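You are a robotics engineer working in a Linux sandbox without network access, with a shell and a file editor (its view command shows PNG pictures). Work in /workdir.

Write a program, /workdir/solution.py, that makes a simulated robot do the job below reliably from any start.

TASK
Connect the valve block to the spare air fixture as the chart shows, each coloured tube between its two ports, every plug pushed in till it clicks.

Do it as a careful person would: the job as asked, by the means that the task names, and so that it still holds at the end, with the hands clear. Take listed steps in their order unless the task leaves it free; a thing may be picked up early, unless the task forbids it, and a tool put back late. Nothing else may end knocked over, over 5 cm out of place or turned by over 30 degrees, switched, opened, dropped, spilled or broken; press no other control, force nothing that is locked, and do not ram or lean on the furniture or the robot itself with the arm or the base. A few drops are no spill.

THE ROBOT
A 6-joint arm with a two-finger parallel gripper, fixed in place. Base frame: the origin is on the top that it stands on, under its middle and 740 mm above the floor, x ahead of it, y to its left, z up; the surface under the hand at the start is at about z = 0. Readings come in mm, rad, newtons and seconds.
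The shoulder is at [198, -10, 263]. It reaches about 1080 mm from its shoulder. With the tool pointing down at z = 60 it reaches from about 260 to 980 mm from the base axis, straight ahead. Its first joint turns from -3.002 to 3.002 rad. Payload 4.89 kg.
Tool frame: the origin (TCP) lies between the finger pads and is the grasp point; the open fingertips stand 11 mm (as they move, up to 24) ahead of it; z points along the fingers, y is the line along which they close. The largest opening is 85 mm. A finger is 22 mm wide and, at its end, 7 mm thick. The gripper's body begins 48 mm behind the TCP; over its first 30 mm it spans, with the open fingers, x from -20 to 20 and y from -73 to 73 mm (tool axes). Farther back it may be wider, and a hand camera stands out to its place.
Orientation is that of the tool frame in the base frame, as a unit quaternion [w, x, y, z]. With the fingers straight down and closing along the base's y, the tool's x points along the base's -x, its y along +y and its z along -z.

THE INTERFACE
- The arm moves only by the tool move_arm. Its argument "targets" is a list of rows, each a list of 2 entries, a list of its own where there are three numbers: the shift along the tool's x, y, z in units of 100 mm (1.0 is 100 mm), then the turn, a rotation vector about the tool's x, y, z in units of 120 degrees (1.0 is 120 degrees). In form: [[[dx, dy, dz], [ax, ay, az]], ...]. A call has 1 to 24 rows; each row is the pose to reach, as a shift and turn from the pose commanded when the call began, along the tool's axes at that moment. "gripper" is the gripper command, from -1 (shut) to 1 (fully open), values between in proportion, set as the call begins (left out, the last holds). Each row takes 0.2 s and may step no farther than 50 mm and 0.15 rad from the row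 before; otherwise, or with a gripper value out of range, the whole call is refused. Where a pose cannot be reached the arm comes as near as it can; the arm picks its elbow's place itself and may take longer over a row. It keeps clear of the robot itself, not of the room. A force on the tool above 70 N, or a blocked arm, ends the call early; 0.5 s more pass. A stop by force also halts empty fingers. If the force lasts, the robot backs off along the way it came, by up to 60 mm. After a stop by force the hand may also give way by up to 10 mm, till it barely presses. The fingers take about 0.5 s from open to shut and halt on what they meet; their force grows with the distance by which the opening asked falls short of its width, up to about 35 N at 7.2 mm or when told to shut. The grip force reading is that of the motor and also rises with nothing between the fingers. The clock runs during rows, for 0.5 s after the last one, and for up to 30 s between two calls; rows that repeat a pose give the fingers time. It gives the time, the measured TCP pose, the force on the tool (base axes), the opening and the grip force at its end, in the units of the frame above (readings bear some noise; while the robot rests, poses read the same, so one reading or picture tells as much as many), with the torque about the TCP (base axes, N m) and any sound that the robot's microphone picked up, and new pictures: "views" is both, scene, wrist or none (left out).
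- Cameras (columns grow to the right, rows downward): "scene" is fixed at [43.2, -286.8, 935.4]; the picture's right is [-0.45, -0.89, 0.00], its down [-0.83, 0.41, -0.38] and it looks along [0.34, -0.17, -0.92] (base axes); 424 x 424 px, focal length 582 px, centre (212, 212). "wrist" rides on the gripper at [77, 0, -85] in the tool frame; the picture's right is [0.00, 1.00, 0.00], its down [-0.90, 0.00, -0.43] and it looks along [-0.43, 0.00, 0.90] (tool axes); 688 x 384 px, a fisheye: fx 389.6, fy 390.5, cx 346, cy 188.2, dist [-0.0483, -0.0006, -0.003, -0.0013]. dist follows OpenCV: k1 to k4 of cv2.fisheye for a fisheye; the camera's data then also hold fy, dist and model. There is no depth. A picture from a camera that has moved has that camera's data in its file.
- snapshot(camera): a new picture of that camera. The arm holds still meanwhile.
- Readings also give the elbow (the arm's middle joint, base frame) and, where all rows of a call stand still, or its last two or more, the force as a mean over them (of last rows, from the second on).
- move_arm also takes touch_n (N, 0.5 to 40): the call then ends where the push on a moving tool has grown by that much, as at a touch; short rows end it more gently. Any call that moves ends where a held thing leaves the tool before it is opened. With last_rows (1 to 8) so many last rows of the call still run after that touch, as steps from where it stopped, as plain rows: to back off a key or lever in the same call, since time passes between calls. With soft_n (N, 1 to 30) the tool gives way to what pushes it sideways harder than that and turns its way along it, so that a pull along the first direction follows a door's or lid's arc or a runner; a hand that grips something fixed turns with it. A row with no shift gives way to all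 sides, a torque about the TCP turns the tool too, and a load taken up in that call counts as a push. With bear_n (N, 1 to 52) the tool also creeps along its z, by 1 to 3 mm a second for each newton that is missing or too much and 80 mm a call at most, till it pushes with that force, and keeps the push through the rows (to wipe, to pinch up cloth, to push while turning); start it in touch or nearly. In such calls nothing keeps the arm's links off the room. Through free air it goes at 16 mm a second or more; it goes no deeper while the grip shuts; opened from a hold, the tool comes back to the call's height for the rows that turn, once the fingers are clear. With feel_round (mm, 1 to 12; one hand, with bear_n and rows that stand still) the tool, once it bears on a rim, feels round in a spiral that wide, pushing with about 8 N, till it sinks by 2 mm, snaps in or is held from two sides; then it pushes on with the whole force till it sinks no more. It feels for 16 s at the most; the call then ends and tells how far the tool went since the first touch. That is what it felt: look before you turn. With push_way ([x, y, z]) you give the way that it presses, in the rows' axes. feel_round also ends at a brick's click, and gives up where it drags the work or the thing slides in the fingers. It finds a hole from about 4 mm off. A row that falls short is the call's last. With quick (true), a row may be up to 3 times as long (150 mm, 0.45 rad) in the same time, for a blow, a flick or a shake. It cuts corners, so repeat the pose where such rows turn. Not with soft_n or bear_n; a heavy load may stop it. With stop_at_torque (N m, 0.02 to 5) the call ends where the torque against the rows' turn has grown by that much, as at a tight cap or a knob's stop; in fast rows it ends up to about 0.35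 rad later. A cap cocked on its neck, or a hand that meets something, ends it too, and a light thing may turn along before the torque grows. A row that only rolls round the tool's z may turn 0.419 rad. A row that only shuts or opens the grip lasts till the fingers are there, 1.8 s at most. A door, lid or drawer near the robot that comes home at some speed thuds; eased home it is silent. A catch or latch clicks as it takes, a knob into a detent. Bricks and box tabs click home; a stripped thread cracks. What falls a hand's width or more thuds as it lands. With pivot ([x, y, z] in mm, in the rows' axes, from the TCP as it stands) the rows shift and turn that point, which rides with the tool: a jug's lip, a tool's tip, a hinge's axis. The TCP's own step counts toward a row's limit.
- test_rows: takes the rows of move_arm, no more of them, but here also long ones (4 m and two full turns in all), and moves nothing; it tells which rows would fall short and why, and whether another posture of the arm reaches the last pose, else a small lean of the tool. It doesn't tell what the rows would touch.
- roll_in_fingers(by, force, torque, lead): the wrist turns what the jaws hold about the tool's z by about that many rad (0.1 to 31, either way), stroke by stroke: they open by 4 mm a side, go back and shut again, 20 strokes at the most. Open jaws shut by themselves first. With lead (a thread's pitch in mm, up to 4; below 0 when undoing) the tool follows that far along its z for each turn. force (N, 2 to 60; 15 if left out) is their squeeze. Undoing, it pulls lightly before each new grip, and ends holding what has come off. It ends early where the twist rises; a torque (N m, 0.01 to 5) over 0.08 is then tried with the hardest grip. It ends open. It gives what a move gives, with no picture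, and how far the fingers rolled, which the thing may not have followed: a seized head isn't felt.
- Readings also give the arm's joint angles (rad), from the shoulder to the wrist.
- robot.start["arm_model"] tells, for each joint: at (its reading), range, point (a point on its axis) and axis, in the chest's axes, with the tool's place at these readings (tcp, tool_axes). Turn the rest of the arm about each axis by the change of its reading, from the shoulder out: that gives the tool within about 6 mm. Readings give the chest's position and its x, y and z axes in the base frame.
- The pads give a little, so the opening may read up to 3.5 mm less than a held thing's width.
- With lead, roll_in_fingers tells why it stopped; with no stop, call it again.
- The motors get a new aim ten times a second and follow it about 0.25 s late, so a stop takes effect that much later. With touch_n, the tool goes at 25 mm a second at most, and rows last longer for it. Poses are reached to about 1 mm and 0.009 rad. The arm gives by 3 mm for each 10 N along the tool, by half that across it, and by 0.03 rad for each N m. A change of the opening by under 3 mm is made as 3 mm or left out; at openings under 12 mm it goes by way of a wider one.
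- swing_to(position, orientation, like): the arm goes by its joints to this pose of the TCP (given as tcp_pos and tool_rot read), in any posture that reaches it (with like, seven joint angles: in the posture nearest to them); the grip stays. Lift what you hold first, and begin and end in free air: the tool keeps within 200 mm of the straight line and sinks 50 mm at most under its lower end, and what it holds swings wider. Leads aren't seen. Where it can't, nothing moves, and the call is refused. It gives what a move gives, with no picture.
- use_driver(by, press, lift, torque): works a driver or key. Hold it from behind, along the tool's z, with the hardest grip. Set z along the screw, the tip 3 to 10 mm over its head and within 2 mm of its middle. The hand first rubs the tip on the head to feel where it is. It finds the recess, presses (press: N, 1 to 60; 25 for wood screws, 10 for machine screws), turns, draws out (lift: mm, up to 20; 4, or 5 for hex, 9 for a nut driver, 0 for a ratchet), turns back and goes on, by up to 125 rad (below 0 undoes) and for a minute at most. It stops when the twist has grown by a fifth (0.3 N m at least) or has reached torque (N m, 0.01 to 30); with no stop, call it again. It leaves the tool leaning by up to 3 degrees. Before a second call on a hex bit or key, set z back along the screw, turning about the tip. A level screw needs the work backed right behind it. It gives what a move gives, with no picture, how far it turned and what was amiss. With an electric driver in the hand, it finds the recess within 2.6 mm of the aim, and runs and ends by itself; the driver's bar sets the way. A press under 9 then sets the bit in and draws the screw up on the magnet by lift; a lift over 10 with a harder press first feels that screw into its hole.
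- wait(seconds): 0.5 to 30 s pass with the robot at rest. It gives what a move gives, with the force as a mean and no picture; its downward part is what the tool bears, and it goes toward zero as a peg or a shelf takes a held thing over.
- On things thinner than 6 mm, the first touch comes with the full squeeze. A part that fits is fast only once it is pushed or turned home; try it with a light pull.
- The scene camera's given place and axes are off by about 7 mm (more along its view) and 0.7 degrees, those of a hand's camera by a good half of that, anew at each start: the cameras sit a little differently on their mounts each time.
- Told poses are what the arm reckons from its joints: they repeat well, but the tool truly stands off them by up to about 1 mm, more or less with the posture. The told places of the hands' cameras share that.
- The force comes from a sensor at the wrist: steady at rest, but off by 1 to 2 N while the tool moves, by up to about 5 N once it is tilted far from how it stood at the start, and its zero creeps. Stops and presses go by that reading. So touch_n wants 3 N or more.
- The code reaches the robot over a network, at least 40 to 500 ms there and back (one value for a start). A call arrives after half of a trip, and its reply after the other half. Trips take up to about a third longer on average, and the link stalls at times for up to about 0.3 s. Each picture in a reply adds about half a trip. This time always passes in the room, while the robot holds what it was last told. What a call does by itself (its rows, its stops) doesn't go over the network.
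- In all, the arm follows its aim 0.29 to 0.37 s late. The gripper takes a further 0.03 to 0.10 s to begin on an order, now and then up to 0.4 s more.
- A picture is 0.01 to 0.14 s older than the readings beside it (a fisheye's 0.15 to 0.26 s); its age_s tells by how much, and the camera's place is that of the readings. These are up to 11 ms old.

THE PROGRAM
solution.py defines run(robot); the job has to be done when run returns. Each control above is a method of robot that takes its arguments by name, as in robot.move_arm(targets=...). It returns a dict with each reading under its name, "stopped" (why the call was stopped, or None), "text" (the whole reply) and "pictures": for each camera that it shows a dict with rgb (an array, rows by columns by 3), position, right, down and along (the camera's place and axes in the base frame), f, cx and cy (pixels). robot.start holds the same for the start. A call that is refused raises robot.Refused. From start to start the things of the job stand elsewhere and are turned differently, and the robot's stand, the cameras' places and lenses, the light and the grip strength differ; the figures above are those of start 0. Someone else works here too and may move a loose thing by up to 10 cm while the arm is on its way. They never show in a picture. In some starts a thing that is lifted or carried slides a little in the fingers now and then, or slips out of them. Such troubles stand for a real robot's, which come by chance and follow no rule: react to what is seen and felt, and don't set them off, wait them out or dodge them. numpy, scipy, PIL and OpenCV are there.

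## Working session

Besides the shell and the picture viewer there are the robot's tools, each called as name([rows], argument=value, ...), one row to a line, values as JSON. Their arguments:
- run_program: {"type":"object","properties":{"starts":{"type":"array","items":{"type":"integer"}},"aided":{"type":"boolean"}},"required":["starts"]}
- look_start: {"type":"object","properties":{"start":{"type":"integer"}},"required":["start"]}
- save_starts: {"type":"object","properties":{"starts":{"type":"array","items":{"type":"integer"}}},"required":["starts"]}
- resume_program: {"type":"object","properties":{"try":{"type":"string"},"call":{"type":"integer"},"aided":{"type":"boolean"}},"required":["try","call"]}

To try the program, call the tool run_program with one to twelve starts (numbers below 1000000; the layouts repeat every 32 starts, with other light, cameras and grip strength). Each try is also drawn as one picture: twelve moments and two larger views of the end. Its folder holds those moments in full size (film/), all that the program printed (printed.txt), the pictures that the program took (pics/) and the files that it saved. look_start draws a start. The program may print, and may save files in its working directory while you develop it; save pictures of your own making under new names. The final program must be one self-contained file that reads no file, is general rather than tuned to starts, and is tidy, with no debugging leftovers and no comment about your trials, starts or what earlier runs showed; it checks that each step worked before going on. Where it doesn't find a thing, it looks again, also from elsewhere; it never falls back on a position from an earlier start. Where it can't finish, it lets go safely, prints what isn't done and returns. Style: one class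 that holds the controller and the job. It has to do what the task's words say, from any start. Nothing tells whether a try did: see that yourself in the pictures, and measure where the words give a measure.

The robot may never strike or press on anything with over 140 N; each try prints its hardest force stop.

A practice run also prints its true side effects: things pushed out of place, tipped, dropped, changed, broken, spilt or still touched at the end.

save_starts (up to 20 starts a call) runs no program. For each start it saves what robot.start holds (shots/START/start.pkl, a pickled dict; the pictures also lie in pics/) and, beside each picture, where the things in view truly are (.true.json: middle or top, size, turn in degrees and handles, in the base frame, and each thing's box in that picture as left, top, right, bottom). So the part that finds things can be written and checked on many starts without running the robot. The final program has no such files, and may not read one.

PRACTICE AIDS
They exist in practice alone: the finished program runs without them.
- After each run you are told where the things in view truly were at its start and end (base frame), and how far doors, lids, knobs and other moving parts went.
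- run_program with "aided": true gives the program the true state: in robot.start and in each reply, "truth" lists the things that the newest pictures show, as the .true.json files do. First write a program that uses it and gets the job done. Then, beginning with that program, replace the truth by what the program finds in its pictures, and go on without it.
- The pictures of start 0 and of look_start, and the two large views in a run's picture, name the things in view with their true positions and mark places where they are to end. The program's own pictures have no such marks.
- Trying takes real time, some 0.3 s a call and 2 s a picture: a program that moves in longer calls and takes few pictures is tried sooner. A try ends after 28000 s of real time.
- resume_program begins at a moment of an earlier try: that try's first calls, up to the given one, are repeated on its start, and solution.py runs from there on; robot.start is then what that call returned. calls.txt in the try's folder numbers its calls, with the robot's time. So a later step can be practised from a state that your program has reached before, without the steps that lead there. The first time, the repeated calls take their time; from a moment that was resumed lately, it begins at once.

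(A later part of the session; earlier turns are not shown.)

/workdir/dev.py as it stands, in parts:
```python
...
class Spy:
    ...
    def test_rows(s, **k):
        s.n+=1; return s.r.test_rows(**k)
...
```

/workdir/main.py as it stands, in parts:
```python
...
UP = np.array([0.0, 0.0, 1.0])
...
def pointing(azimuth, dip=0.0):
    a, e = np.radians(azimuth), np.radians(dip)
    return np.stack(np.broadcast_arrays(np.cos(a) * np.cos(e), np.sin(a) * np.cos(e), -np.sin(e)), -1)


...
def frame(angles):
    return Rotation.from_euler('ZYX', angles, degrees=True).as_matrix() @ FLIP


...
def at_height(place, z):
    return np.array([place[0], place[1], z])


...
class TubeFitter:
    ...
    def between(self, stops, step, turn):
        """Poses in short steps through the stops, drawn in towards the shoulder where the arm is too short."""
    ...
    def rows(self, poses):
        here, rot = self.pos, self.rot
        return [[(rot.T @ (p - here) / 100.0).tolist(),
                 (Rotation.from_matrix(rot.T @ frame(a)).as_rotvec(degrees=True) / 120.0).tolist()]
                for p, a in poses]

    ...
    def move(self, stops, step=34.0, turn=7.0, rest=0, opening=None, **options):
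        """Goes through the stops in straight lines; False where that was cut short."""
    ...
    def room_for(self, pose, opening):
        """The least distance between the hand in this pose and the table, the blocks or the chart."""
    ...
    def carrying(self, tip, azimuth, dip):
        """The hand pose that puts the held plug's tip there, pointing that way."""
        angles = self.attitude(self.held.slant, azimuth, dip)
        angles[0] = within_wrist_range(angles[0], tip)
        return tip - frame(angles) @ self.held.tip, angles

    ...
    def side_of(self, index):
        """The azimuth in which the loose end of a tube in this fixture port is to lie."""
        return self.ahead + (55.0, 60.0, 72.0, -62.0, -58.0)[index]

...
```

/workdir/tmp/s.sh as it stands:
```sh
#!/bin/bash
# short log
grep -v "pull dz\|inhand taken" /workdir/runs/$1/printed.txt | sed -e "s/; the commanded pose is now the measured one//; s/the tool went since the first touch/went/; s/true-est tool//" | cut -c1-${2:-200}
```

```bash
cd /workdir && sed -n 285,520p main.py
```

```text
    # ---- finding the ports and reading the chart

    def find_rows(self, picture):
        """Two parallel rows of five blue collars, roughly, or None."""
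        place, axes = self.camera(picture)
        if axes[2, 2] > -0.1:
            return None
        cell = 1.5
        grid = level_grid(place + axes[2] * (PORT_Z - place[2]) / axes[2, 2], 450.0, cell)
        tone = np.log(picture['rgb'].astype(np.float32) + 12.0)
        blue = tone[..., 2] - 0.5 * (tone[..., 0] + tone[..., 1])
        top = self.sample(picture, blue - np.median(blue) - 0.1, grid).clip(0.0, 0.5)
        radius = np.linalg.norm(level_grid(np.zeros(3), 16.0, cell), axis=-1)
        ring, halo = (radius > 3.5) & (radius < 7.5), (radius > 11.0) & (radius < 16.0)
        kernel = (ring / ring.sum() - 2.5 * halo / halo.sum()).astype(np.float32)
        score = cv2.GaussianBlur(cv2.filter2D(top, -1, kernel), (0, 0), 1.0)
        peaks = (score == ndimage.maximum_filter(score, 9)) & (score > 0.03)
        spots, weights = grid[peaks], np.minimum(score[peaks], 0.2)
        lines = []
        for i, j in zip(*np.triu_indices(len(spots), 1)):
            if abs(np.linalg.norm(spots[i] - spots[j]) - 4 * PITCH) < 14.0:
                line = np.linspace(spots[i], spots[j], 5)
                misses = np.linalg.norm(line[:, None] - spots[None], axis=2)
                hits = misses.min(1) < 4.0
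                if hits.sum() >= 4:
                    lines.append((weights[misses.argmin(1)][hits].sum(), line))
        best, pair = 0.0, None
        for i, j in zip(*np.triu_indices(len(lines), 1)):
            (wa, a), (wb, b) = lines[i], lines[j]
            along, offset = unit(a[4] - a[0]), b[2] - a[2]
            parallel = along @ unit(b[4] - b[0])
            if abs(parallel) > 0.9 and abs(along @ offset) < 60.0 and 60.0 < np.linalg.norm(offset) < 200.0 and wa + wb > best:
                best, pair = wa + wb, np.array([a, b if parallel > 0 else b[::-1]])
        return pair

    def bore_pixel(self, picture, port, search):
        """Where the picture shows the middle of the bore next to this place, or None."""
        cell = 0.4
        rgb = self.sample(picture, picture['rgb'].astype(np.float32), level_grid(port, search + 6.4, cell))
        radius = np.linalg.norm(level_grid(np.zeros(3), 6.4, cell), axis=-1)
        collar = np.clip(radius - 2.8, 0.0, 1.0).astype(np.float32)
        mask = (radius < 6.2).astype(np.float32)
        score = np.nan_to_num(cv2.matchTemplate(rgb[..., 2], collar, cv2.TM_CCOEFF_NORMED, mask=mask), posinf=0, neginf=0)
        blue = cv2.matchTemplate(rgb[..., 2] - rgb[..., 0], collar * mask / (collar * mask).sum(), cv2.TM_CCORR)
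        row, col = np.unravel_index(np.argmax(score * (blue > 0.5 * blue.max())), score.shape)
        if score[row, col] < 0.8 or blue[row, col] < 10.0 or min(row, col) < 1 or max(row, col) > len(score) - 2:
            return None
        shift = [0.5 * (a - c) / min(a - 2 * b + c, -1e-9)
                 for a, b, c in (score[row, col - 1:col + 2], score[row - 1:row + 2, col])]
        offset = (np.array([col, row]) + shift - (len(score) - 1) / 2) * cell
        return self.project(picture, port + np.r_[offset, 0.0])

    def calibrate(self, pictures, rows):
        """Fits the ten ports together with the camera's seat on the hand; None where the fit is poor."""
        ports, mount = rows.reshape(-1, 3), self.mount
        for search in (16.0, 3.0):
            seen = []
            for picture in pictures:
                pixels = [self.bore_pixel(picture, port, search) for port in ports]
                found = [i for i, pixel in enumerate(pixels) if pixel is not None]
                if found:
                    seen.append((picture, found, np.array([pixels[i] for i in found])))

            def misfit(x):
                where = x[6:].reshape(-1, 3)
                parts = [(self.project(picture, where[found], x[:6]) - pixels).ravel() for picture, found, pixels in seen]
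                even = np.diff(where.reshape(2, 5, 3), 2, axis=1).ravel()
                return np.concatenate(parts + [2.0 * even, x[:3] / 12.0, x[3:6] / 1.2])

            fit = least_squares(misfit, np.r_[self.mount, ports.ravel()], loss='soft_l1', f_scale=0.5)
            self.mount, ports = fit.x[:6], fit.x[6:].reshape(-1, 3)
        count = sum(len(found) for _, found, _ in seen)
        if count < 30 or np.median(np.abs(fit.fun[:2 * count])) > 0.5:
            self.mount = mount
            return None
        return ports.reshape(2, 5, 3)

    def survey(self):
        """Finds the ports. The valve block has the higher row; ports count from the left as seen from the fixture."""
        self.move([(at_height(self.pos, max(self.pos[2], 330.0)), self.angles)], opening=85.0)
        rows = self.find_rows(self.robot.start['pictures']['scene'])
        below = at_height(self.pos, PORT_Z)
        spots = [] if rows is None else [rows.mean((0, 1))] * 2
        spots += [below + [x, y, 0.0] for x in (170.0, 0.0, 340.0) for y in (0.0, 170.0, -170.0)]
        for spot in spots:
            first = self.snap_from(view_of(spot, 180.0, -22.0, 370.0))
            rows = None if first is None else self.find_rows(first)
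            if rows is None:
                continue
            views = ((235, 5, 215), (180, 25, 230), (135, -30, 230), (90, 0, 260), (20, -15, 250))
            pictures = [first] + [self.snap_from(view_of(rows.mean((0, 1)), *view)) for view in views]
            ports = self.calibrate([picture for picture in pictures if picture is not None], rows)
            if ports is not None:
                ports = ports[np.argsort(ports[..., 2].mean(1))]
                along = (ports[:, 0] - ports[:, 4]).sum(0)
                self.ports = ports if np.cross(ports[VALVE, 2] - ports[FIXTURE, 2], along)[2] > 0 else ports[:, ::-1]
                self.ahead = bearing((self.ports[:, 0] - self.ports[:, 4]).sum(0)) - 90.0
                return True
        return False

    def chart_in(self, picture):
        """Reads which colour leaves each place on the chart's two dark bands: {colour: (fixture port, valve port)} or None."""
        slope, left = unit(CHART_RUN * pointing(self.ahead) + CHART_TOP * UP), pointing(self.ahead + 90.0)
        ups, sides = np.mgrid[-60.0:360.0, 420.0:-420.0:-1.0]
        points = self.beside(VALVE, CHART_FOOT, 0.0, 0.0) + ups[..., None] * slope + sides[..., None] * left
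        flat = {colour: self.gather(picture, colour, points)[..., 0] for colour in COLOURS}
        dark = cv2.morphologyEx((flat['black'] > 0.4).astype(np.uint8), cv2.MORPH_CLOSE, np.ones((1, 25), np.uint8))
        dark = cv2.morphologyEx(dark, cv2.MORPH_OPEN, np.ones((9, 101), np.uint8))
        labels, count = ndimage.label(dark)
        bands = [np.argwhere(labels == label) for label in range(1, count + 1)]
        bands = sorted((band for band in bands if 280 < np.ptp(band[:, 1]) < 480 and np.ptp(band[:, 0]) < 110), key=lambda band: band[:, 0].mean())
        if len(bands) != 2:
            return None
        slots = []
        for band, inward in zip(bands, (1, -1)):
            shares = np.zeros((5, 5))
            for slot in range(5):
                col = int(band[:, 1].min() + (0.1 + 0.2 * slot) * np.ptp(band[:, 1]))
                row = inward * (inward * band[np.abs(band[:, 1] - col) < 25, 0]).max() + inward * 10
                shares[:4, slot] = [flat[colour][row - 3:row + 4, col - 12:col + 13].mean() for colour in COLOURS[:4]]
            order = linear_sum_assignment(-shares)[1]
            if shares[range(4), order[:4]].min() < 0.25:
                return None
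            slots.append(order)
        self.chart_side = float(sides[0, (bands[0][:, 1].min() + bands[0][:, 1].max()) // 2])
        return {colour: (int(f), int(v)) for colour, f, v in zip(COLOURS, *slots)}

    def read_chart(self):
        for along, (lean, distance) in product((-40.0, 80.0, -160.0), ((22.0, 420.0), (10.0, 380.0))):
            target = self.beside(VALVE, CHART_FOOT + 0.6 * CHART_RUN, along, 0.6 * CHART_TOP)
            picture = self.snap_from(view_of(target, self.ahead + 180.0, lean, distance))
            chart = None if picture is None else self.chart_in(picture)
            if chart:
                return chart
        return None

    # ---- finding plugs

    def facing(self, picture, plug, back, side):
        """Points on the plane through the plug's axis that faces the camera."""
        way = pointing(plug[..., 3], plug[..., 4])
        across = unit(np.cross(way, plug[..., :3] - self.camera(picture)[0]))
        return plug[..., None, :3] + way[..., None, :] * (SLEEVE - back[:, None]) + across[..., None, :] * side[:, None]

    def likeness(self, pictures, colour, plug):
        """From 0 to 1, how well the pictures show a plug of this colour there; takes many plugs at once."""
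        spots = [(name, s, w) for name, (backs, sides) in PROBES.items() for s in backs for w in sides]
        names, back, side = (np.array(column) for column in zip(*spots))
        total, count = 0.0, 0.0
        for picture in pictures:
            got = self.gather(picture, colour, self.facing(picture, plug, back, side))
            own = {name: got[..., names == name, 0].mean(-1) for name in PROBES}
            score = ((own['sleeve'] - own['beside sleeve']).clip(0) * (own['tube'] - own['beside tube']).clip(0) ** 0.5
                     * (1 - own['beside stem']) * (1 - 0.7 * own['ahead']) * (0.5 + 0.5 * got[..., names == 'nut', 1].mean(-1)))
            seen = got[..., 2].mean(-1) > 0.85
            total, count = total + score * seen, count + seen
        return total / np.maximum(count, min(len(pictures), 2))

    def fit_plug(self, pictures, colour, plug, lying=False):
        """Moves a plug till its outline matches the pictures."""
        back, side = (g.ravel() for g in np.meshgrid(np.arange(5.0, 56.0), np.arange(-10.0, 10.1)))
        for blur in (1.0, 0.5):
            views = []
            for picture in pictures:
                points, place = self.facing(picture, plug, back, side), self.camera(picture)[0]
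                own, thing, seen = self.gather(picture, colour, points).T
                views.append((place, unit(points - place), np.where(back > 23, own, thing), (seen > 0.99) * np.where(back > 23, 1.0, 0.5)))

            def misfit(x):
                way, parts = pointing(*x[3:]), []
                for place, rays, shown, weight in views:
                    origin, cos = place - x[:3] - SLEEVE * way, -rays @ way
                    nearest = origin + rays * ((-(origin @ way) * cos - rays @ origin) / (1.0001 - cos ** 2))[:, None]
                    s, sin = -nearest @ way, np.sqrt(1.0001 - cos ** 2)
                    w = np.sqrt(np.maximum((nearest ** 2).sum(1) - s ** 2, 0.0))
                    outside = np.min([np.maximum(w - r, (np.abs(s - (a + b) / 2) - (b - a) / 2) * sin
                                                 - np.sqrt(np.maximum(r * r - w * w, 0.0)) * np.abs(cos))
                                      for a, b, r in PLUG_PARTS], 0)
                    parts.append(weight * (0.5 - 0.5 * np.tanh(0.5 * outside / blur) - shown))
                return np.concatenate(parts + [[50.0 * lying * (x[2] - 6.2), 20.0 * lying * x[4]], 0.02 * (x - plug)])

            plug = least_squares(misfit, plug, x_scale=[1, 1, 1, 3, 3], max_nfev=15).x
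        if not lying and (plug[2] < 5.0 or (plug[2] < 7.5 and abs(plug[4]) < 6.0)):
            return self.fit_plug(pictures, colour, plug, lying=True)
        floating = plug[2] - SLEEVE * np.sin(np.radians(plug[4])) - 2.5 * np.cos(np.radians(plug[4]))
        if plug[4] > 12.0 and -6.0 < floating < 2.5:
            plug[2] -= floating
        return plug

    def find_plugs(self, pictures, colour, centre, half, top):
        """The plugs of this colour in a square round the centre, up to a height; the clearest first."""
        if len(pictures) < 2:
            return []
        cell = 2.0
        radius = np.linalg.norm(level_grid(np.zeros(3), 16.0, cell), axis=-1)
        rim, halo = (radius > 2.5) & (radius < 6.0), (radius > 11.0) & (radius < 16.5)
        kernel = (rim / rim.sum() - halo / halo.sum()).astype(np.float32)
        grids = np.array([level_grid(at_height(centre, z), half, cell) for z in np.arange(6.5, top, 6.0)])
        layers = (sum(self.gather(picture, colour, grid) for picture in pictures) for grid in grids)
        blobs = np.array([cv2.filter2D((got[..., 0] / np.maximum(got[..., 2], 2.0)) ** 2, -1, kernel) for got in layers])
        peaks = (blobs == ndimage.maximum_filter(blobs, (3, 5, 5))) & (blobs > 0.15)
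        turns = np.array(list(product(np.arange(0.0, 360.0, 10.0), np.arange(-15.0, min(top, 80.0), 15.0))))
        guesses = []
        for spot in grids[peaks][np.argsort(-blobs[peaks])[:60]]:
            plugs = np.vstack([np.c_[spot + slide * pointing(*turns.T), turns] for slide in (-4.0, 0.0, 4.0)])
            scores = self.likeness(pictures, colour, plugs)
            guesses.append((scores.max(), plugs[scores.argmax()]))
        found = []
        for score, plug in sorted(guesses, key=lambda guess: -guess[0])[:6]:
            if score > 0.12 and all(np.linalg.norm(plug[:3] - other[:3]) > 20.0 for other in found):
                plug = self.fit_plug(pictures, colour, plug, lying=top < 15.0)
                if self.likeness(pictures, colour, plug) > 0.3 and abs(plug[4]) < 78.0:
                    found.append(plug)
        return sorted(found, key=lambda plug: -self.likeness(pictures, colour, plug))

    def measure(self, colour, plug):
        """Looks at a plug from both its sides: (plug, pictures), or None where it isn't there any more."""
        pictures = self.look(plug[:3], plug[3], 315.0)
        plugs = self.find_plugs(pictures, colour, plug[:3], 40.0, plug[2] + 25.0)
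        return (plugs[0], pictures) if plugs else None

    # ---- taking hold

    def clutter(self, pictures, pose, opening):
        """How much of the room that the fingers need shows as taken in every picture."""
        cells = np.array(list(product((-11, -4, 4, 11), np.linspace(9.5, opening / 2 + 7.5, 4), (23, 16, 9, 2))))
        points = pose[0] + np.vstack([cells, cells * [1, -1, 1]]) @ frame(pose[1]).T
        points[:, 2] = np.maximum(points[:, 2], 3.0)
        layers = np.array([self.gather(picture, 'red', points) for picture in pictures])
        return float((layers[..., 1] + 1.0 - layers[..., 2]).min(0).sum())

    def approach(self, pose):
        place, angles = pose
        return self.way_up() + [(at_height(place, max(SAFE_Z, place[2] + 90.0)), angles * [1.0, 0.5, 0.5]),
                                (place + 70.0 * UP, angles), (place + 25.0 * UP, angles)]
```

```bash
cd /workdir && ls runs; ls runs/013_start0 | head -80; cat tmp/lay.py; nproc; free -g
```

```text
002_start1
004_start0
005_start0
006_start2
007_start0
008_start0
009_start0
009_start1
010_start0
011_start0
012_start1
013_start0
013_start3
014_start3
001_chart.pkl
002_find.pkl
003_find.pkl
004_hand.pkl
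005_hand.pkl
006_find.pkl
007_hand.pkl
008_hand.pkl
009_find.pkl
010_find.pkl
011_hand.pkl
012_find.pkl
013_find.pkl
014_hand.pkl
015_find.pkl
016_find.pkl
017_hand.pkl
018_find.pkl
019_find.pkl
020_hand.pkl
021_find.pkl
022_find.pkl
023_hand.pkl
024_hand.pkl
025_find.pkl
026_hand.pkl
027_hand.pkl
028_find.pkl
029_find.pkl
030_hand.pkl
031_hand.pkl
032_find.pkl
033_hand.pkl
034_hand.pkl
035_find.pkl
036_find.pkl
037_hand.pkl
038_find.pkl
039_find.pkl
040_hand.pkl
041_find.pkl
042_find.pkl
043_hand.pkl
044_find.pkl
045_find.pkl
046_hand.pkl
047_find.pkl
048_find.pkl
049_hand.pkl
050_find.pkl
051_find.pkl
052_hand.pkl
053_hand.pkl
054_find.pkl
055_find.pkl
056_find.pkl
057_find.pkl
058_find.pkl
059_find.pkl
060_find.pkl
061_find.pkl
062_find.pkl
063_find.pkl
064_find.pkl
065_find.pkl
066_find.pkl
067_find.pkl
068_hand.pkl
069_find.pkl
070_find.pkl
071_hand.pkl
072_hand.pkl
073_find.pkl
074_hand.pkl
075_hand.pkl
calls.txt
film
film.png
pics
printed.txt
import json, numpy as np
names=set()
for s in range(32):
    T={}
    for c in ['scene','wrist']:
        for t in json.load(open(f'shots/{s}/pics/000_{c}.true.json'))['things']:
            names.add(t['name'])
            if 'plug' in t['name']:
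                T.setdefault(t['name'],set()).add(tuple(int(v) for v in t['centre'])+(int(t['tilt']),))
    print(s,' '.join(f"{k[:3]}{sorted(v)}".replace(' ','') for k,v in sorted(T.items())))
print(names)
2
               total        used        free      shared  buff/cache   available
Mem:               3           0           3           0           0           3
Swap:              0           0           0
```

View /workdir/start0/pics/000_scene.png

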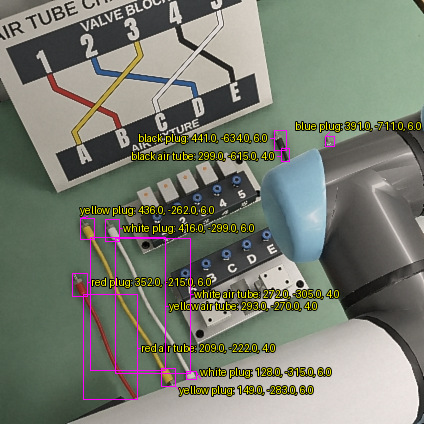

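View /workdir/runs/013_start0/film.png

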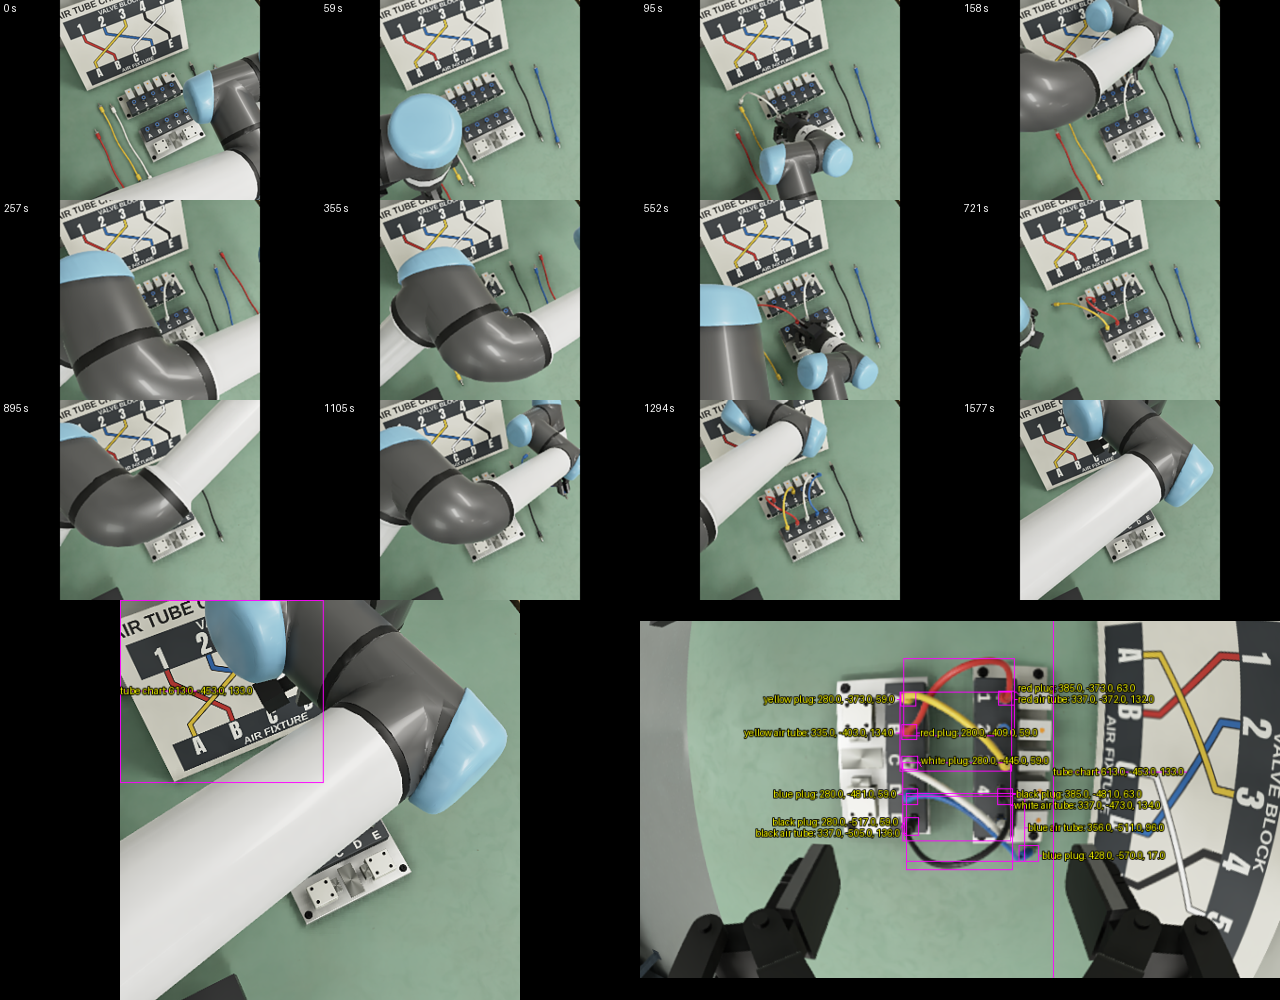

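```bash
cd /workdir && tmp/s.sh 013_start0 170 | head -120; python3 tmp/lay.py
```

```text
survey True [ 2.5  3.8 -7.1  0.1  0.6  0.3] [[279.9945237340599, -445.3055083630903, 52.71405580327904], [384.8552707129623, -445.38930423379014, 56.65063534444516]] -0.0
chart {'red': (1, 0), 'blue': (3, 1), 'yellow': (0, 2), 'black': (4, 3), 'white': (2, 4)} -7.0
== first white n 16 t 40.4
  find 2 white 330.0 n 23  0.99 [ 406. -299.    6.    3.    0.] err [-1.7  0.1  0.2] dip 0 | 0.79 [ 137. -315.    6.  183.    0.] err [ 0.8 -0.7  0.2] dip 0 
  find 3 white 40.0 n 34  0.98 [ 136. -315.    6.  184.   -0.] err [ 0.4 -0.7  0.2] dip 0 
  take True n 39 slant 45.0 spin 0 open 24.0 clut 0.0 gap 14.0 [12.9 -0.  40.1]
    inhand over n 46  [ 0.2 -0.2 -1. ] tilt 3 est 0
   ! call 49 t 107.8 pos [ 260.8 -449.8   75. ] F [1.7, -0.5, 2.4] gap 14.0 ['went: [-0.8, 0.0, -14.1]', 'heard: snap']
  push True n 51 az 195 tip-port [  1.8   0.8 -13.8] ang [194.7  48.6   0.5]
== second white n 54 t 117.5
  find 6 white 150.0 n 61  0.72 [ 432. -309.   18.   66.   35.] err [-0.8 -0.3  0.6] dip 2 
  take True n 66 slant 35.0 spin 0 open 24.0 clut 0.0 gap 13.5 [11.6 -0.  38.8]
    inhand over n 72  [0.9 0.  1.4] tilt 3 est 0
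   ! call 75 t 165.6 pos [ 398.3 -520.7   82.3] F [1.2, -0.6, 4.5] gap 13.2 ['went: [1.0, 0.0, -13.4]', 'heard: snap']
  push True n 77 az -15 tip-port [ -0.2   0.7 -12.1] ang [-15.2  37.1   0.5]
== first red n 80 t 175.3
  find 9 red 330.0 n 87  0.90 [ 345. -216.    6.    3.    0.] err [ 0.6 -0.2  0.2] dip 0 | 0.52 [  70. -232.    6.  184.   -0.] err [-3.3 -0.2  0.2] dip 0 
  ASIDE red
  find 10 red 40.0 n 115  0.98 [ 345. -216.    6.    3.   -0.] err [ 0.9 -0.7  0.2] dip 0 
  take True n 121 slant 75.0 spin 0 open 24.0 clut 0.0 gap 14.0 [25.6 -0.  27.7]
  LAY LOOSE (np.float64(-310.0),)
== first red n 130 t 257.1
  find 12 red 330.0 n 137  0.90 [ 430. -764.    6.   -3.    0.] err [0.8 0.7 0.2] dip 0 | 0.86 [ 157. -755.    6.  179.    0.] err [-0.4  0.2  0.2] dip -2 
  find 13 red 40.0 n 146  0.92 [ 429. -764.    6.   -3.   -0.] err [0.1 0.2 0.2] dip 0 
  take True n 151 slant 45.0 spin 0 open 24.0 clut 0.0 gap 14.0 [12.   0.  40.4]
  LAY LOOSE (-260.0,)
== first red n 167 t 325.8
  find 15 red 330.0 n 174  0.91 [ 157. -706.    6.  174.    0.] err [-1.  -0.  -0.8] dip -9 | 0.91 [ 424. -754.    6.  344.    0.] err [ 1.2 -0.6  0.2] dip -2 
  find 16 red 40.0 n 183  0.96 [ 423. -754.    6.  344.   -0.] err [-0.  -0.5  0.2] dip -2 | 0.96 [ 423. -754.    6.  344.   -0.] err [ 0.1 -0.5  0.2] dip -2 
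  take True n 188 slant 45.0 spin 0 open 24.0 clut 0.0 gap 14.0 [12.1 -0.  40. ]
  LAY LOOSE (-260.0,)
== first red n 204 t 394.6
  find 18 red 330.0 n 211  0.93 [ 426. -742.    6.  338.    0.] err [1.1 0.  0.2] dip -2 | 0.79 [ 157. -698.    6.  185.    0.] err [-0.7  0.   0.2] dip -2 
  find 19 red 40.0 n 220  0.94 [ 425. -742.    6.  338.   -0.] err [0.1 0.1 0.2] dip -2 
  take True n 225 slant 45.0 spin 0 open 24.0 clut 0.0 gap 14.0 [12.2 -0.  40.3]
  LAY LOOSE (-260.0,)
== first red n 241 t 464.2
  find 21 red 330.0 n 248  0.80 [ 425. -712.    6.   19.    0.] err [ 1.7 -0.9 -1.8] dip -14 | 0.79 [ 155. -707.    6.  166.    0.] err [-0.6  0.1 -0.8] dip -11 
  find 22 red 40.0 n 257  0.85 [ 156. -707.    7.  169.    9.] err [ 0.5 -0.6 -0.9] dip -2 | 0.48 [ 155. -709.   11.  177.   -3.] err [-0.5 -3.9  4.4] dip -8 
  take True n 262 slant 45.0 spin 0 open 24.0 clut 0.0 gap 14.0 [12.6  0.  39.7]
    inhand over n 269  [ 0.9 -0.5 -1.4] tilt 4 est 0
   ! call 272 t 534.5 pos [ 255.1 -415.7   75.3] F [0.7, -0.3, 3.0] gap 11.9 ['went: [-6.7, -1.6, -14.6]']
   ! call 278 t 552.1 pos [ 261.6 -414.1   76.3] F [0.8, -0.1, 2.0] gap 11.9 ['went: [-2.0, -0.3, -12.2]']
   ! call 279 t 571.1 pos [ 260.7 -414.8   71.5] F [1.0, 0.1, 4.8] gap 11.9 ['went: [-1.0, -0.4, -4.8]', 'heard: snap']
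  push True n 281 az 195 tip-port [  5.3   1.8 -13.8] ang [194.6  55.7  -1.1]
== second red n 284 t 580.9
  find 25 red 150.0 n 292  0.69 [ 427. -249.   17.   90.   32.] err [0.  0.6 1.8] dip 5 
  take True n 297 slant 35.0 spin 0 open 24.0 clut 8.7 gap 13.5 [ 8.   0.  42.9]
    inhand over n 302  [-3.   0.7  1.9] tilt 5 est 0
   ! call 305 t 629.0 pos [ 406.6 -366.9   80.1] F [2.0, -0.5, 2.8] gap 12.4 ['went: [3.8, 1.3, -15.5]', 'heard: snap']
  push True n 307 az 15 tip-port [ -0.1   1.  -13.8] ang [14.1 41.6 -0.2]
== first yellow n 310 t 638.9
  find 28 yellow 330.0 n 317  0.99 [ 426. -264.    6.    3.    0.] err [-2.  -0.   0.2] dip 0 | 0.98 [ 157. -282.    6.  186.   -0.] err [1.3 0.4 0.2] dip 0 
  find 29 yellow 40.0 n 328  1.00 [ 157. -283.    6.  185.   -0.] err [ 1.4 -0.2  0.2] dip 0 
  take True n 333 slant 45.0 spin 0 open 24.0 clut 0.0 gap 14.0 [13.1  0.  39.7]
    inhand over n 340  [1.1 0.4 0.7] tilt 3 est 0
   ! call 343 t 703.6 pos [ 261.4 -378.3   75.6] F [1.4, 0.7, 2.7] gap 14.0 ['went: [-0.8, -0.2, -14.0]', 'heard: snap']
  push True n 345 az 195 tip-port [  2.    1.2 -13. ] ang [194.8  49.   -0.9]
== second yellow n 348 t 713.3
  find 32 yellow 150.0 n 356  0.99 [ 450. -255.   18.   53.   35.] err [-0.6 -0.6  0.6] dip 2 
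  take True n 361 slant 35.0 spin 0 open 24.0 clut 0.0 gap 13.5 [11.  -0.  38.5]
    inhand over n 367  [0.3 0.2 1.6] tilt 3 est 0
   ! call 370 t 763.1 pos [ 399.9 -449.1   80.9] F [2.0, 0.4, 2.7] gap 12.4 ['went: [2.3, 0.1, -14.0]', 'heard: snap']
  push True n 372 az -15 tip-port [  0.4   0.7 -12.7] ang [-14.8  38.2   0.7]
== first blue n 375 t 772.4
  find 35 blue 330.0 n 382  0.97 [ 121. -637.    6.  165.   -0.] err [0.7 0.2 0.2] dip 0 | 0.92 [ 382. -709.    6.  345.   -0.] err [-1.2 -0.2  0.2] dip 0 
  find 36 blue 40.0 n 391  0.94 [ 383. -709.    6.  346.   -0.] err [-0.7 -0.5  0.2] dip 0 
  take True n 396 slant 45.0 spin 0 open 24.0 clut 0.0 gap 14.0 [12.2  0.  40.1]
  LAY LOOSE (-260.0,)
== first blue n 411 t 841.0
  find 38 blue 330.0 n 418  0.97 [ 421. -756.    6.  344.    0.] err [-1.2  0.8  0.2] dip 0 | 0.94 [ 157. -706.    6.  173.   -0.] err [ 0.5 -0.1 -0.8] dip -9 
  find 39 blue 40.0 n 427  0.92 [ 422. -757.    6.  344.   -0.] err [-0.7  0.1  0.2] dip 0 
  take True n 432 slant 45.0 spin 0 open 24.0 clut 0.0 gap 14.0 [12.3  0.  39.7]
  LAY LOOSE (-260.0,)
== first blue n 447 t 909.1
  find 41 blue 330.0 n 454  0.98 [ 421. -755.    6.  334.    0.] err [-0.9  0.8  0.2] dip -2 | 0.90 [ 157. -698.    6.  181.    0.] err [0.4 0.4 0.2] dip -1 
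  find 42 blue 40.0 n 463  0.87 [ 421. -755.    6.  333.   -0.] err [-0.7  0.3  0.2] dip -2 
  take True n 468 slant 45.0 spin 0 open 24.0 clut 0.0 gap 14.0 [12.4  0.  39.8]
  LAY LOOSE (-260.0,)
== first blue n 483 t 978.2
  find 44 blue 330.0 n 490  0.93 [ 421. -734.    6.  356.    0.] err [-1.3  0.4  0.2] dip -1 | 0.90 [ 157. -707.    6.  168.    0.] err [ 0.5  0.1 -0.8] dip -11 
  find 45 blue 40.0 n 499  0.90 [ 421. -734.    6.  356.   -0.] err [-0.6  0.1  0.2] dip -1 | 0.90 [ 421. -734.    6.  356.   -0.] err [-0.7  0.1  0.2] dip -1 
  take True n 504 slant 45.0 spin 0 open 24.0 clut 0.0 gap 14.3 [12.  -0.  40.2]
  LAY LOOSE (-260.0,)
== first blue n 519 t 1045.4
  find 47 blue 330.0 n 526  0.85 [ 417. -766.    6.  326.   -0.] err [-0.2  0.9 -0.8] dip 0 | 0.80 [ 158. -702.    6.  184.    0.] err [-0.2  0.5 -0.8] dip 0 
  find 48 blue 40.0 n 535  0.76 [ 417. -766.    6.  326.   -0.] err [-0.3  0.8 -0.8] dip 0 
  take True n 540 slant 45.0 spin 0 open 24.0 clut 0.0 gap 13.5 [11.8 -0.  40.3]
  LAY LOOSE (-260.0,)
== first blue n 555 t 1113.5
  find 50 blue 330.0 n 562  0.85 [ 420. -720.    6.    4.    0.] err [-1.  -0.7 -0.8] dip 0 | 0.76 [ 158. -709.    6.  169.   -0.] err [0.7 0.2 0.2] dip 0 
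  find 51 blue 40.0 n 571  0.75 [ 156. -710.    6.  167.   -0.] err [-0.3 -0.2  0.2] dip 0 | 0.75 [ 157. -711.    6.  174.   -0.] err [-0.2 -2.3  0.2] dip 0 
  take True n 576 slant 45.0 spin 0 open 24.0 clut 0.0 gap 14.3 [12.6  0.  40.6]
    inhand over n 583  [-0.8  0.5  0.1] tilt 3 est 0
   ! call 586 t 1175.3 pos [ 259.  -481.3   73.8] F [1.6, 1.7, 3.2] gap 14.0 ['went: [-1.3, 0.9, -12.1]', 'heard: snap']
  push True n 588 az 180 tip-port [  2.5   0.1 -14.3] ang [180.1  50.6  -0.3]
== second blue n 591 t 1186.0
  find 54 blue 150.0 n 611  0.83 [ 423. -570.   25.  355.   58.] err [-1.1 -0.7  1.3] dip 6 
  find 55 blue 40.0 n 618  0.75 [ 424. -571.   25.  358.   57.] err [-0.  -0.7  1.1] dip 5 
  take False n 622 slant 35.0 spin 30 open 24.0 clut 22.1 gap 24.3 
== second blue n 622 t 1227.1
  find 56 blue 150.0 n 629  0.80 [ 423. -570.   25.  360.   56.] err [-0.1 -0.1  1. ] dip 4 
  find 57 blue 40.0 n 636  0.74 [ 423. -571.   25.  358.   57.] err [-0.5 -0.8  1.2] dip 5 | 0.53 [ 423. -573.   25.  340.   56.] err [-0.6 -4.3  1. ] dip 4 
  take False n 640 slant 35.0 spin 30 open 19.0 clut 20.8 gap 18.9 
== second blue n 640 t 1259.8
  find 58 blue 150.0 n 647  0.83 [ 423. -570.   24.   -0.   55.] err [ 0.  -0.4  0.8] dip 3 | 0.42 [ 277. -512.   44.  131.   48.] err [ -6.7 -26.5 -21.3] dip -41 
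  find 59 blue 40.0 n 654  0.74 [ 424. -570.   25.  359.   57.] err [-0.  -0.4  1.1] dip 5 
  take False n 658 slant 35.0 spin 30 open 24.0 clut 23.7 gap 24.3 
== second blue n 658 t 1290.6
  find 60 blue 150.0 n 665  0.84 [ 423. -570.   25.   -0.   56.] err [-0.1 -0.4  0.9] dip 4 
  find 61 blue 40.0 n 672  0.75 [ 423. -570.   25.  358.   57.] err [-0.5 -0.6  1.1] dip 5 
  take False n 676 slant 35.0 spin 30 open 19.0 clut 22.7 gap 19.2 
== second blue n 676 t 1322.0
  find 62 blue 150.0 n 683  0.83 [ 424. -570.   25.    0.   56.] err [ 0.1 -0.3  0.9] dip 4 
  find 63 blue 40.0 n 690  0.71 [ 423. -570.   25.  358.   57.] err [-0.4 -0.6  1.1] dip 5 | 0.59 [ 423. -572.   25.  342.   56.] err [-0.5 -3.7  1. ] dip 4 
  take False n 694 slant 35.0 spin 30 open 19.0 clut 22.2 gap 19.2 
== second blue n 694 t 1355.0
  find 64 blue 150.0 n 701  0.84 [ 424. -570.   24.  360.   55.] err [ 0.1 -0.3  0.9] dip 3 
  find 65 blue 40.0 n 708  0.74 [ 423. -570.   25.  358.   57.] err [-0.3 -0.5  1.1] dip 5 
  take False n 712 slant 35.0 spin 30 open 19.0 clut 21.9 gap 18.9 
0 bla[(157,-592,6,90),(441,-634,6,90)] blu[(113,-635,6,90),(391,-711,6,90)] red[(65,-232,6,90),(352,-215,6,90)] whi[(128,-315,6,90),(416,-299,6,90)] yel[(149,-283,6,90),(436,-262,6,90)]
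1 bla[(177,-782,6,90),(459,-723,6,90)] blu[(77,-633,6,90),(350,-725,6,90)] red[(93,-406,6,90),(342,-261,6,88)] whi[(145,-294,6,90),(421,-376,6,90)] yel[(76,-490,6,90),(344,-388,6,90)]
2 bla[(163,-714,6,90),(450,-683,6,90)] blu[(92,-721,6,90),(372,-788,6,90)] red[(117,-267,6,90),(401,-321,6,90)] whi[(271,-223,6,90),(557,-240,6,90)] yel[(151,-416,6,90),(434,-361,6,90)]
3 bla[(231,-732,6,90),(512,-795,6,90)] blu[(156,-724,6,90),(442,-683,6,90)] red[(149,-234,6,90),(426,-314,6,90)] whi[(213,-238,6,90),(501,-229,6,90)] yel[(162,-325,6,90),(441,-396,6,90)]
4 bla[(153,-791,6,90),(440,-788,6,90)] blu[(107,-701,6,90),(353,-850,6,87)] red[(69,-296,6,90),(342,-357,12,92)] whi[(270,-354,6,90),(542,-262,6,90)] yel[(198,-356,6,90),(485,-365,6,90)]
5 bla[(166,-739,6,90),(451,-785,6,90)] blu[(125,-682,6,90),(412,-710,6,90)] red[(180,-353,6,90),(467,-331,6,90)] whi[(164,-214,6,90),(441,-294,6,90)] yel[(201,-395,6,90),(489,-379,6,90)]
6 bla[(156,-779,6,90),(444,-765,6,90)] blu[(106,-739,6,90),(390,-688,6,90)] red[(106,-326,6,90),(385,-256,6,90)] whi[(205,-250,6,90),(476,-153,6,90)] yel[(186,-318,6,90),(474,-311,6,90)]
7 bla[(279,-823,6,90),(545,-738,6,90)] blu[(92,-676,6,90),(380,-689,6,90)] red[(129,-224,6,90),(384,-348,7,86)] whi[(215,-222,6,90),(501,-189,6,90)] yel[(201,-333,6,90),(486,-286,6,90)]
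8 bla[(168,-792,6,90),(449,-730,6,90)] blu[(124,-732,6,90),(404,-800,6,90)] red[(88,-287,6,90),(376,-295,6,90)] whi[(165,-400,6,90),(453,-402,6,90)] yel[(115,-326,6,90),(402,-352,6,90)]
9 bla[(273,-730,6,90),(550,-809,6,90)] blu[(80,-700,6,90),(368,-692,6,90)] red[(130,-297,6,90),(414,-342,6,90)] whi[(63,-262,6,90),(335,-168,6,90)] yel[(86,-383,6,90),(374,-378,6,90)]
10 bla[(178,-725,6,90),(459,-786,6,90)] blu[(77,-680,6,90),(364,-699,6,90)] red[(154,-307,6,90),(440,-336,6,90)] whi[(57,-313,6,90),(344,-343,6,90)] yel[(76,-491,6,90),(343,-386,6,90)]
11 bla[(231,-855,6,90),(511,-807,6,90)] blu[(88,-778,6,90),(363,-693,6,90)] red[(89,-297,6,90),(377,-292,6,90)] whi[(118,-258,6,90),(397,-184,6,90)] yel[(193,-364,6,90),(481,-355,6,90)]
12 bla[(219,-765,6,90),(507,-765,6,90)] blu[(172,-685,6,90),(416,-838,6,90)] red[(141,-322,6,90),(399,-196,6,87)] whi[(190,-231,6,90),(475,-259,6,90)] yel[(148,-365,6,90),(435,-396,6,90)]
13 bla[(95,-823,6,90),(360,-712,6,90)] blu[(119,-733,6,90),(397,-655,6,90)] red[(134,-401,6,90),(397,-283,6,86)] whi[(245,-215,6,90),(530,-253,6,90)] yel[(167,-302,6,90),(455,-300,6,90)]
14 bla[(136,-708,6,88),(400,-821,6,90)] blu[(93,-775,6,90),(377,-735,6,90)] red[(106,-341,6,90),(394,-340,6,90)] whi[(301,-291,6,90),(588,-270,6,90)] yel[(114,-434,6,90),(398,-386,6,90)]
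15 bla[(135,-690,6,90),(408,-780,6,89)] blu[(102,-778,6,90),(385,-728,6,90)] red[(115,-330,6,90),(391,-247,6,90)] whi[(191,-283,7,87),(454,-402,7,90)] yel[(145,-386,6,90),(428,-335,6,87)]
16 bla[(162,-699,6,90),(425,-815,6,90)] blu[(121,-770,6,90),(403,-715,6,90)] red[(133,-322,6,90),(411,-246,6,90)] whi[(76,-375,6,90),(330,-240,7,86)] yel[(87,-482,6,90),(352,-370,6,90)]
17 bla[(252,-735,6,90),(529,-812,6,90)] blu[(116,-660,6,90),(400,-709,6,90)] red[(118,-377,6,90),(403,-347,6,90)] whi[(143,-264,6,90),(420,-186,6,90)] yel[(164,-335,7,86),(445,-370,6,90)]
18 bla[(133,-809,6,90),(421,-817,6,90)] blu[(174,-720,6,90),(462,-717,6,90)] red[(241,-314,6,90),(529,-320,6,90)] whi[(180,-227,6,90),(468,-212,6,90)] yel[(33,-455,6,90),(316,-400,6,90)]
19 bla[(71,-811,6,90),(356,-769,6,90)] blu[(218,-816,7,86),(475,-686,6,90)] red[(160,-317,6,90),(448,-336,6,90)] whi[(160,-234,6,90),(448,-247,6,90)] yel[(102,-462,6,90),(380,-398,6,90)]
20 bla[(97,-648,6,90),(352,-782,6,89)] blu[(176,-722,6,90),(464,-722,6,90)] red[(81,-330,6,90),(334,-457,6,88)] whi[(295,-352,6,90),(580,-308,6,90)] yel[(138,-443,6,90),(421,-389,6,90)]
21 bla[(133,-803,6,90),(420,-826,6,90)] blu[(154,-709,6,90),(442,-696,6,90)] red[(170,-335,6,90),(458,-343,6,90)] whi[(136,-291,6,90),(422,-259,6,90)] yel[(252,-383,6,90),(540,-385,6,90)]
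22 bla[(189,-828,6,90),(467,-756,6,90)] blu[(160,-729,6,90),(447,-708,6,90)] red[(120,-365,6,90),(405,-329,6,90)] whi[(214,-180,6,90),(482,-286,6,90)] yel[(101,-400,6,90),(389,-396,6,90)]
23 bla[(185,-751,6,90),(473,-739,6,90)] blu[(132,-650,6,90),(412,-716,6,90)] red[(169,-324,7,85),(435,-213,6,90)] whi[(81,-241,6,90),(347,-353,6,90)] yel[(60,-451,6,90),(345,-404,6,90)]
24 bla[(96,-822,6,90),(384,-836,6,90)] blu[(199,-713,6,90),(485,-675,6,90)] red[(122,-244,6,90),(406,-294,6,90)] whi[(221,-196,6,90),(494,-286,6,90)] yel[(105,-311,6,90),(390,-356,6,90)]
25 bla[(119,-798,6,90),(400,-861,6,90)] blu[(166,-710,6,90),(454,-700,6,90)] red[(80,-339,6,90),(343,-221,6,90)] whi[(293,-391,7,86),(487,-196,6,90)] yel[(180,-367,6,90),(468,-358,6,90)]
26 bla[(235,-735,6,90),(522,-759,6,90)] blu[(167,-687,6,90),(455,-695,6,90)] red[(103,-445,6,90),(375,-353,7,86)] whi[(107,-254,6,90),(395,-239,6,90)] yel[(172,-351,6,90),(456,-397,6,90)]
27 bla[(130,-696,6,90),(417,-670,6,90)] blu[(190,-644,6,90),(478,-635,6,90)] red[(85,-332,6,90),(369,-290,6,90)] whi[(200,-224,6,90),(486,-188,6,90)] yel[(181,-341,6,90),(467,-313,6,90)]
28 bla[(65,-656,6,90),(330,-770,6,90)] blu[(158,-672,6,90),(445,-647,6,90)] red[(80,-327,6,90),(367,-299,6,90)] whi[(213,-171,6,90),(497,-219,6,90)] yel[(166,-353,6,90),(449,-302,6,90)]
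29 bla[(216,-711,6,90),(499,-762,6,90)] blu[(77,-541,6,90),(332,-655,6,90)] red[(83,-334,6,90),(365,-273,6,90)] whi[(183,-242,6,90),(467,-192,6,90)] yel[(192,-333,6,90),(479,-304,6,90)]
30 bla[(181,-744,7,86),(468,-721,6,90)] blu[(126,-704,6,90),(398,-797,6,90)] red[(161,-314,6,90),(447,-346,6,90)] whi[(80,-264,6,90),(357,-187,6,90)] yel[(65,-433,6,90),(345,-365,6,90)]
31 bla[(165,-760,6,90),(447,-820,6,90)] blu[(204,-709,6,90),(492,-699,6,90)] red[(116,-258,6,90),(398,-316,6,90)] whi[(178,-243,6,90),(466,-242,6,90)] yel[(117,-335,6,90),(405,-354,6,90)]
{'blue plug', 'red plug', 'white plug', 'black plug', 'black air tube', 'filter bowl', 'white air tube', 'yellow plug', 'leaflet', 'yellow air tube', 'red air tube', 'blue air tube', 'element retainer', 'tube chart'}
```

```bash
cd /workdir && cat > tmp/e1.py <<'EOF'

np.set_printoptions(precision=1, suppress=True, linewidth=200)
def run(robot):
    c=TubeFitter(robot)
    c.ports=np.array([[[280,-445+36*(2-i),52.7] for i in range(5)],[[385,-445+36*(2-i),56.7] for i in range(5)]],float)
    c.held=SimpleNamespace(slant=45.0,tip=np.array([12.,0,40]))
    print(robot.start['arm_model'])
    c.move([(at_height(c.pos,400),c.angles)])
    def test(tag,stops):
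        paths=[c.between(stops,4*t,t) for t in (25.,45.,90.)]
        p=next((p for p in paths if len(p)<=24),[])
        try: t=robot.test_rows(targets=c.rows(p))['text']
        except robot.Refused as e: t='REF '+str(e)
        print(tag,[len(q) for q in paths],[l for l in t.split('\n')][:3])
    c.move([c.carrying(np.array([300.,-700,360]),-10,36)])
    print(c.pos,c.angles,c.now['joint angles'])
    for index in (1,3):
        port,out=c.ports[0,index],pointing(c.side_of(index))
        def way_in(azimuth):
            return [c.carrying(tip, azimuth, dip) for tip, dip in (
                (at_height(port + 150.0 * out, 360.0), 70.0), (port + 150.0 * out + 90.0 * UP, 90.0),
                (port + 110.0 * out + 40.0 * UP, 90.0), (port + 25.0 * UP, 90.0))]
        test(('far',index),way_in(195 if index<3 else 180))
    c.move([c.carrying(np.array([300.,-600,380]),180,50)])
    print(c.pos,c.angles,c.now['joint angles'])
    for y0 in (-445,-550):
      c.ports[...,1]+=y0-c.ports[0,2,1]
      for index in range(5):
        port,out=c.ports[0,index],pointing(c.side_of(index))
        for az in ((195,210,225) if index<3 else (180,165,150,135)):
            place, angles = c.carrying(port - 15.0 * UP, az, 90.0)
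            back = place - 35.0 * frame(angles)[:, 2]
            test((y0,index,az,'room %.0f'%c.room_for((place,angles),21)),way_in(az)+[(place, angles + [0.0, 5.0, 0.0]), (back, angles + [0.0, 5.0, 0.0])])
EOF
cat main.py tmp/e1.py > solution.py
```

```text
(no output)
```

run_program(starts=[0], aided=true)

```text
start 0: the program ran to its end; ended at 37 s after 41 calls; force stops 0; side effects: none; picture: runs/015_start0/film.png
truly, at the start (base frame, mm): red air tube middle [209.0, -222.0, 4.0]; red plug middle [352.0, -215.0, 6.0], turned -87.0 degrees; red plug middle [65.0, -232.0, 6.0], turned -87.0 degrees; blue air tube middle [251.0, -675.0, 4.0]; blue plug middle [391.0, -711.0, 6.0], turned -105.0 degrees; blue plug middle [113.0, -635.0, 6.0], turned -105.0 degrees; yellow air tube middle [293.0, -270.0, 4.0]; yellow plug middle [436.0, -262.0, 6.0], turned -86.0 degrees; yellow plug middle [149.0, -283.0, 6.0], turned -86.0 degrees; black air tube middle [299.0, -615.0, 4.0]; black plug middle [441.0, -634.0, 6.0], turned -99.0 degrees; black plug middle [157.0, -592.0, 6.0], turned -99.0 degrees; white air tube middle [272.0, -305.0, 4.0]; white plug middle [416.0, -299.0, 6.0], turned -87.0 degrees; white plug middle [128.0, -315.0, 6.0], turned -87.0 degrees
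truly, at the end (base frame, mm): red air tube middle [209.0, -222.0, 4.0]; red plug middle [352.0, -215.0, 6.0], turned -87.0 degrees; red plug middle [65.0, -232.0, 6.0], turned -87.0 degrees; blue air tube middle [251.0, -675.0, 4.0]; blue plug middle [391.0, -711.0, 6.0], turned -105.0 degrees; blue plug middle [113.0, -635.0, 6.0], turned -105.0 degrees; yellow air tube middle [293.0, -270.0, 4.0]; yellow plug middle [436.0, -262.0, 6.0], turned -86.0 degrees; yellow plug middle [149.0, -283.0, 6.0], turned -86.0 degrees; black air tube middle [299.0, -615.0, 4.0]; black plug middle [441.0, -634.0, 6.0], turned -99.0 degrees; black plug middle [157.0, -592.0, 6.0], turned -99.0 degrees; white air tube middle [272.0, -305.0, 4.0]; white plug middle [416.0, -299.0, 6.0], turned -87.0 degrees; white plug middle [128.0, -315.0, 6.0], turned -87.0 degrees
5 rad; another posture of the arm reaches the last pose)']
[ 308.6 -600.   420.2] [180.    5.    0.2] [-1.419, 0.323, 0.0, 1.264, 1.604, 1.485, -1.419]
(-445, 0, 195, 'room -1') [12, 8, 6] ['every row is in reach']
(-445, 0, 210, 'room -1') [12, 8, 6] ['every row is in reach']
(-445, 0, 225, 'room -3') [12, 8, 6] ['every row is in reach']
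(-445, 1, 195, 'room -1') [12, 8, 6] ['every row is in reach']
(-445, 1, 210, 'room -1') [12, 8, 6] ['every row is in reach']
(-445, 1, 225, 'room -3') [12, 8, 6] ['every row is in reach']
(-445, 2, 195, 'room -1') [11, 8, 6] ['every row is in reach']
(-445, 2, 210, 'room -1') [11, 8, 6] ['every row is in reach']
(-445, 2, 225, 'room -3') [11, 8, 6] ['every row is in reach']
(-445, 3, 180, 'room -1') [9, 7, 6] ['every row is in reach']
(-445, 3, 165, 'room -1') [10, 7, 6] ['every row is in reach']
(-445, 3, 150, 'room -1') [11, 8, 6] ["would fall short: row 11 (row 11: the arm would meet the robot's body; short by 3.0 mm and 0.0 rad; no clear posture reaches the last pose from here; it does with the tool turned by [-0.14, 0.087, -0.192] rad about the base axes)"]
(-445, 3, 135, 'room -3') [11, 8, 6] ['every row is in reach']
(-445, 4, 180, 'room -1') [9, 7, 6] ['every row is in reach']
(-445, 4, 165, 'room -1') [10, 7, 6] ['every row is in reach']
(-445, 4, 150, 'room -1') [11, 8, 6] ['every row is in reach']
(-445, 4, 135, 'room -3') [11, 8, 6] ['every row is in reach']
(-550, 0, 195, 'room -1') [11, 8, 6] ['every row is in reach']
(-550, 0, 210, 'room -1') [11, 8, 6] ['every row is in reach']
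(-550, 0, 225, 'room -3') [11, 8, 6] ['every row is in reach']
(-550, 1, 195, 'room -1') [11, 8, 6] ['every row is in reach']
(-550, 1, 210, 'room -1') [11, 8, 6] ['every row is in reach']
(-550, 1, 225, 'room -3') [11, 8, 6] ['every row is in reach']
(-550, 2, 195, 'room -1') [10, 8, 6] ['every row is in reach']
(-550, 2, 210, 'room -1') [11, 8, 6] ['every row is in reach']
(-550, 2, 225, 'room -3') [11, 8, 6] ['every row is in reach']
(-550, 3, 180, 'room -1') [10, 7, 6] ['every row is in reach']
(-550, 3, 165, 'room -1') [10, 7, 6] ['every row is in reach']
(-550, 3, 150, 'room -1') [11, 8, 6] ['every row is in reach']
(-550, 3, 135, 'room -3') [11, 8, 6] ['every row is in reach']
(-550, 4, 180, 'room -1') [10, 7, 6] ['every row is in reach']
(-550, 4, 165, 'room -1') [10, 7, 6] ['every row is in reach']
(-550, 4, 150, 'room -1') [11, 8, 6] ['every row is in reach']
(-550, 4, 135, 'room -3') [11, 8, 6] ['every row is in reach']
```

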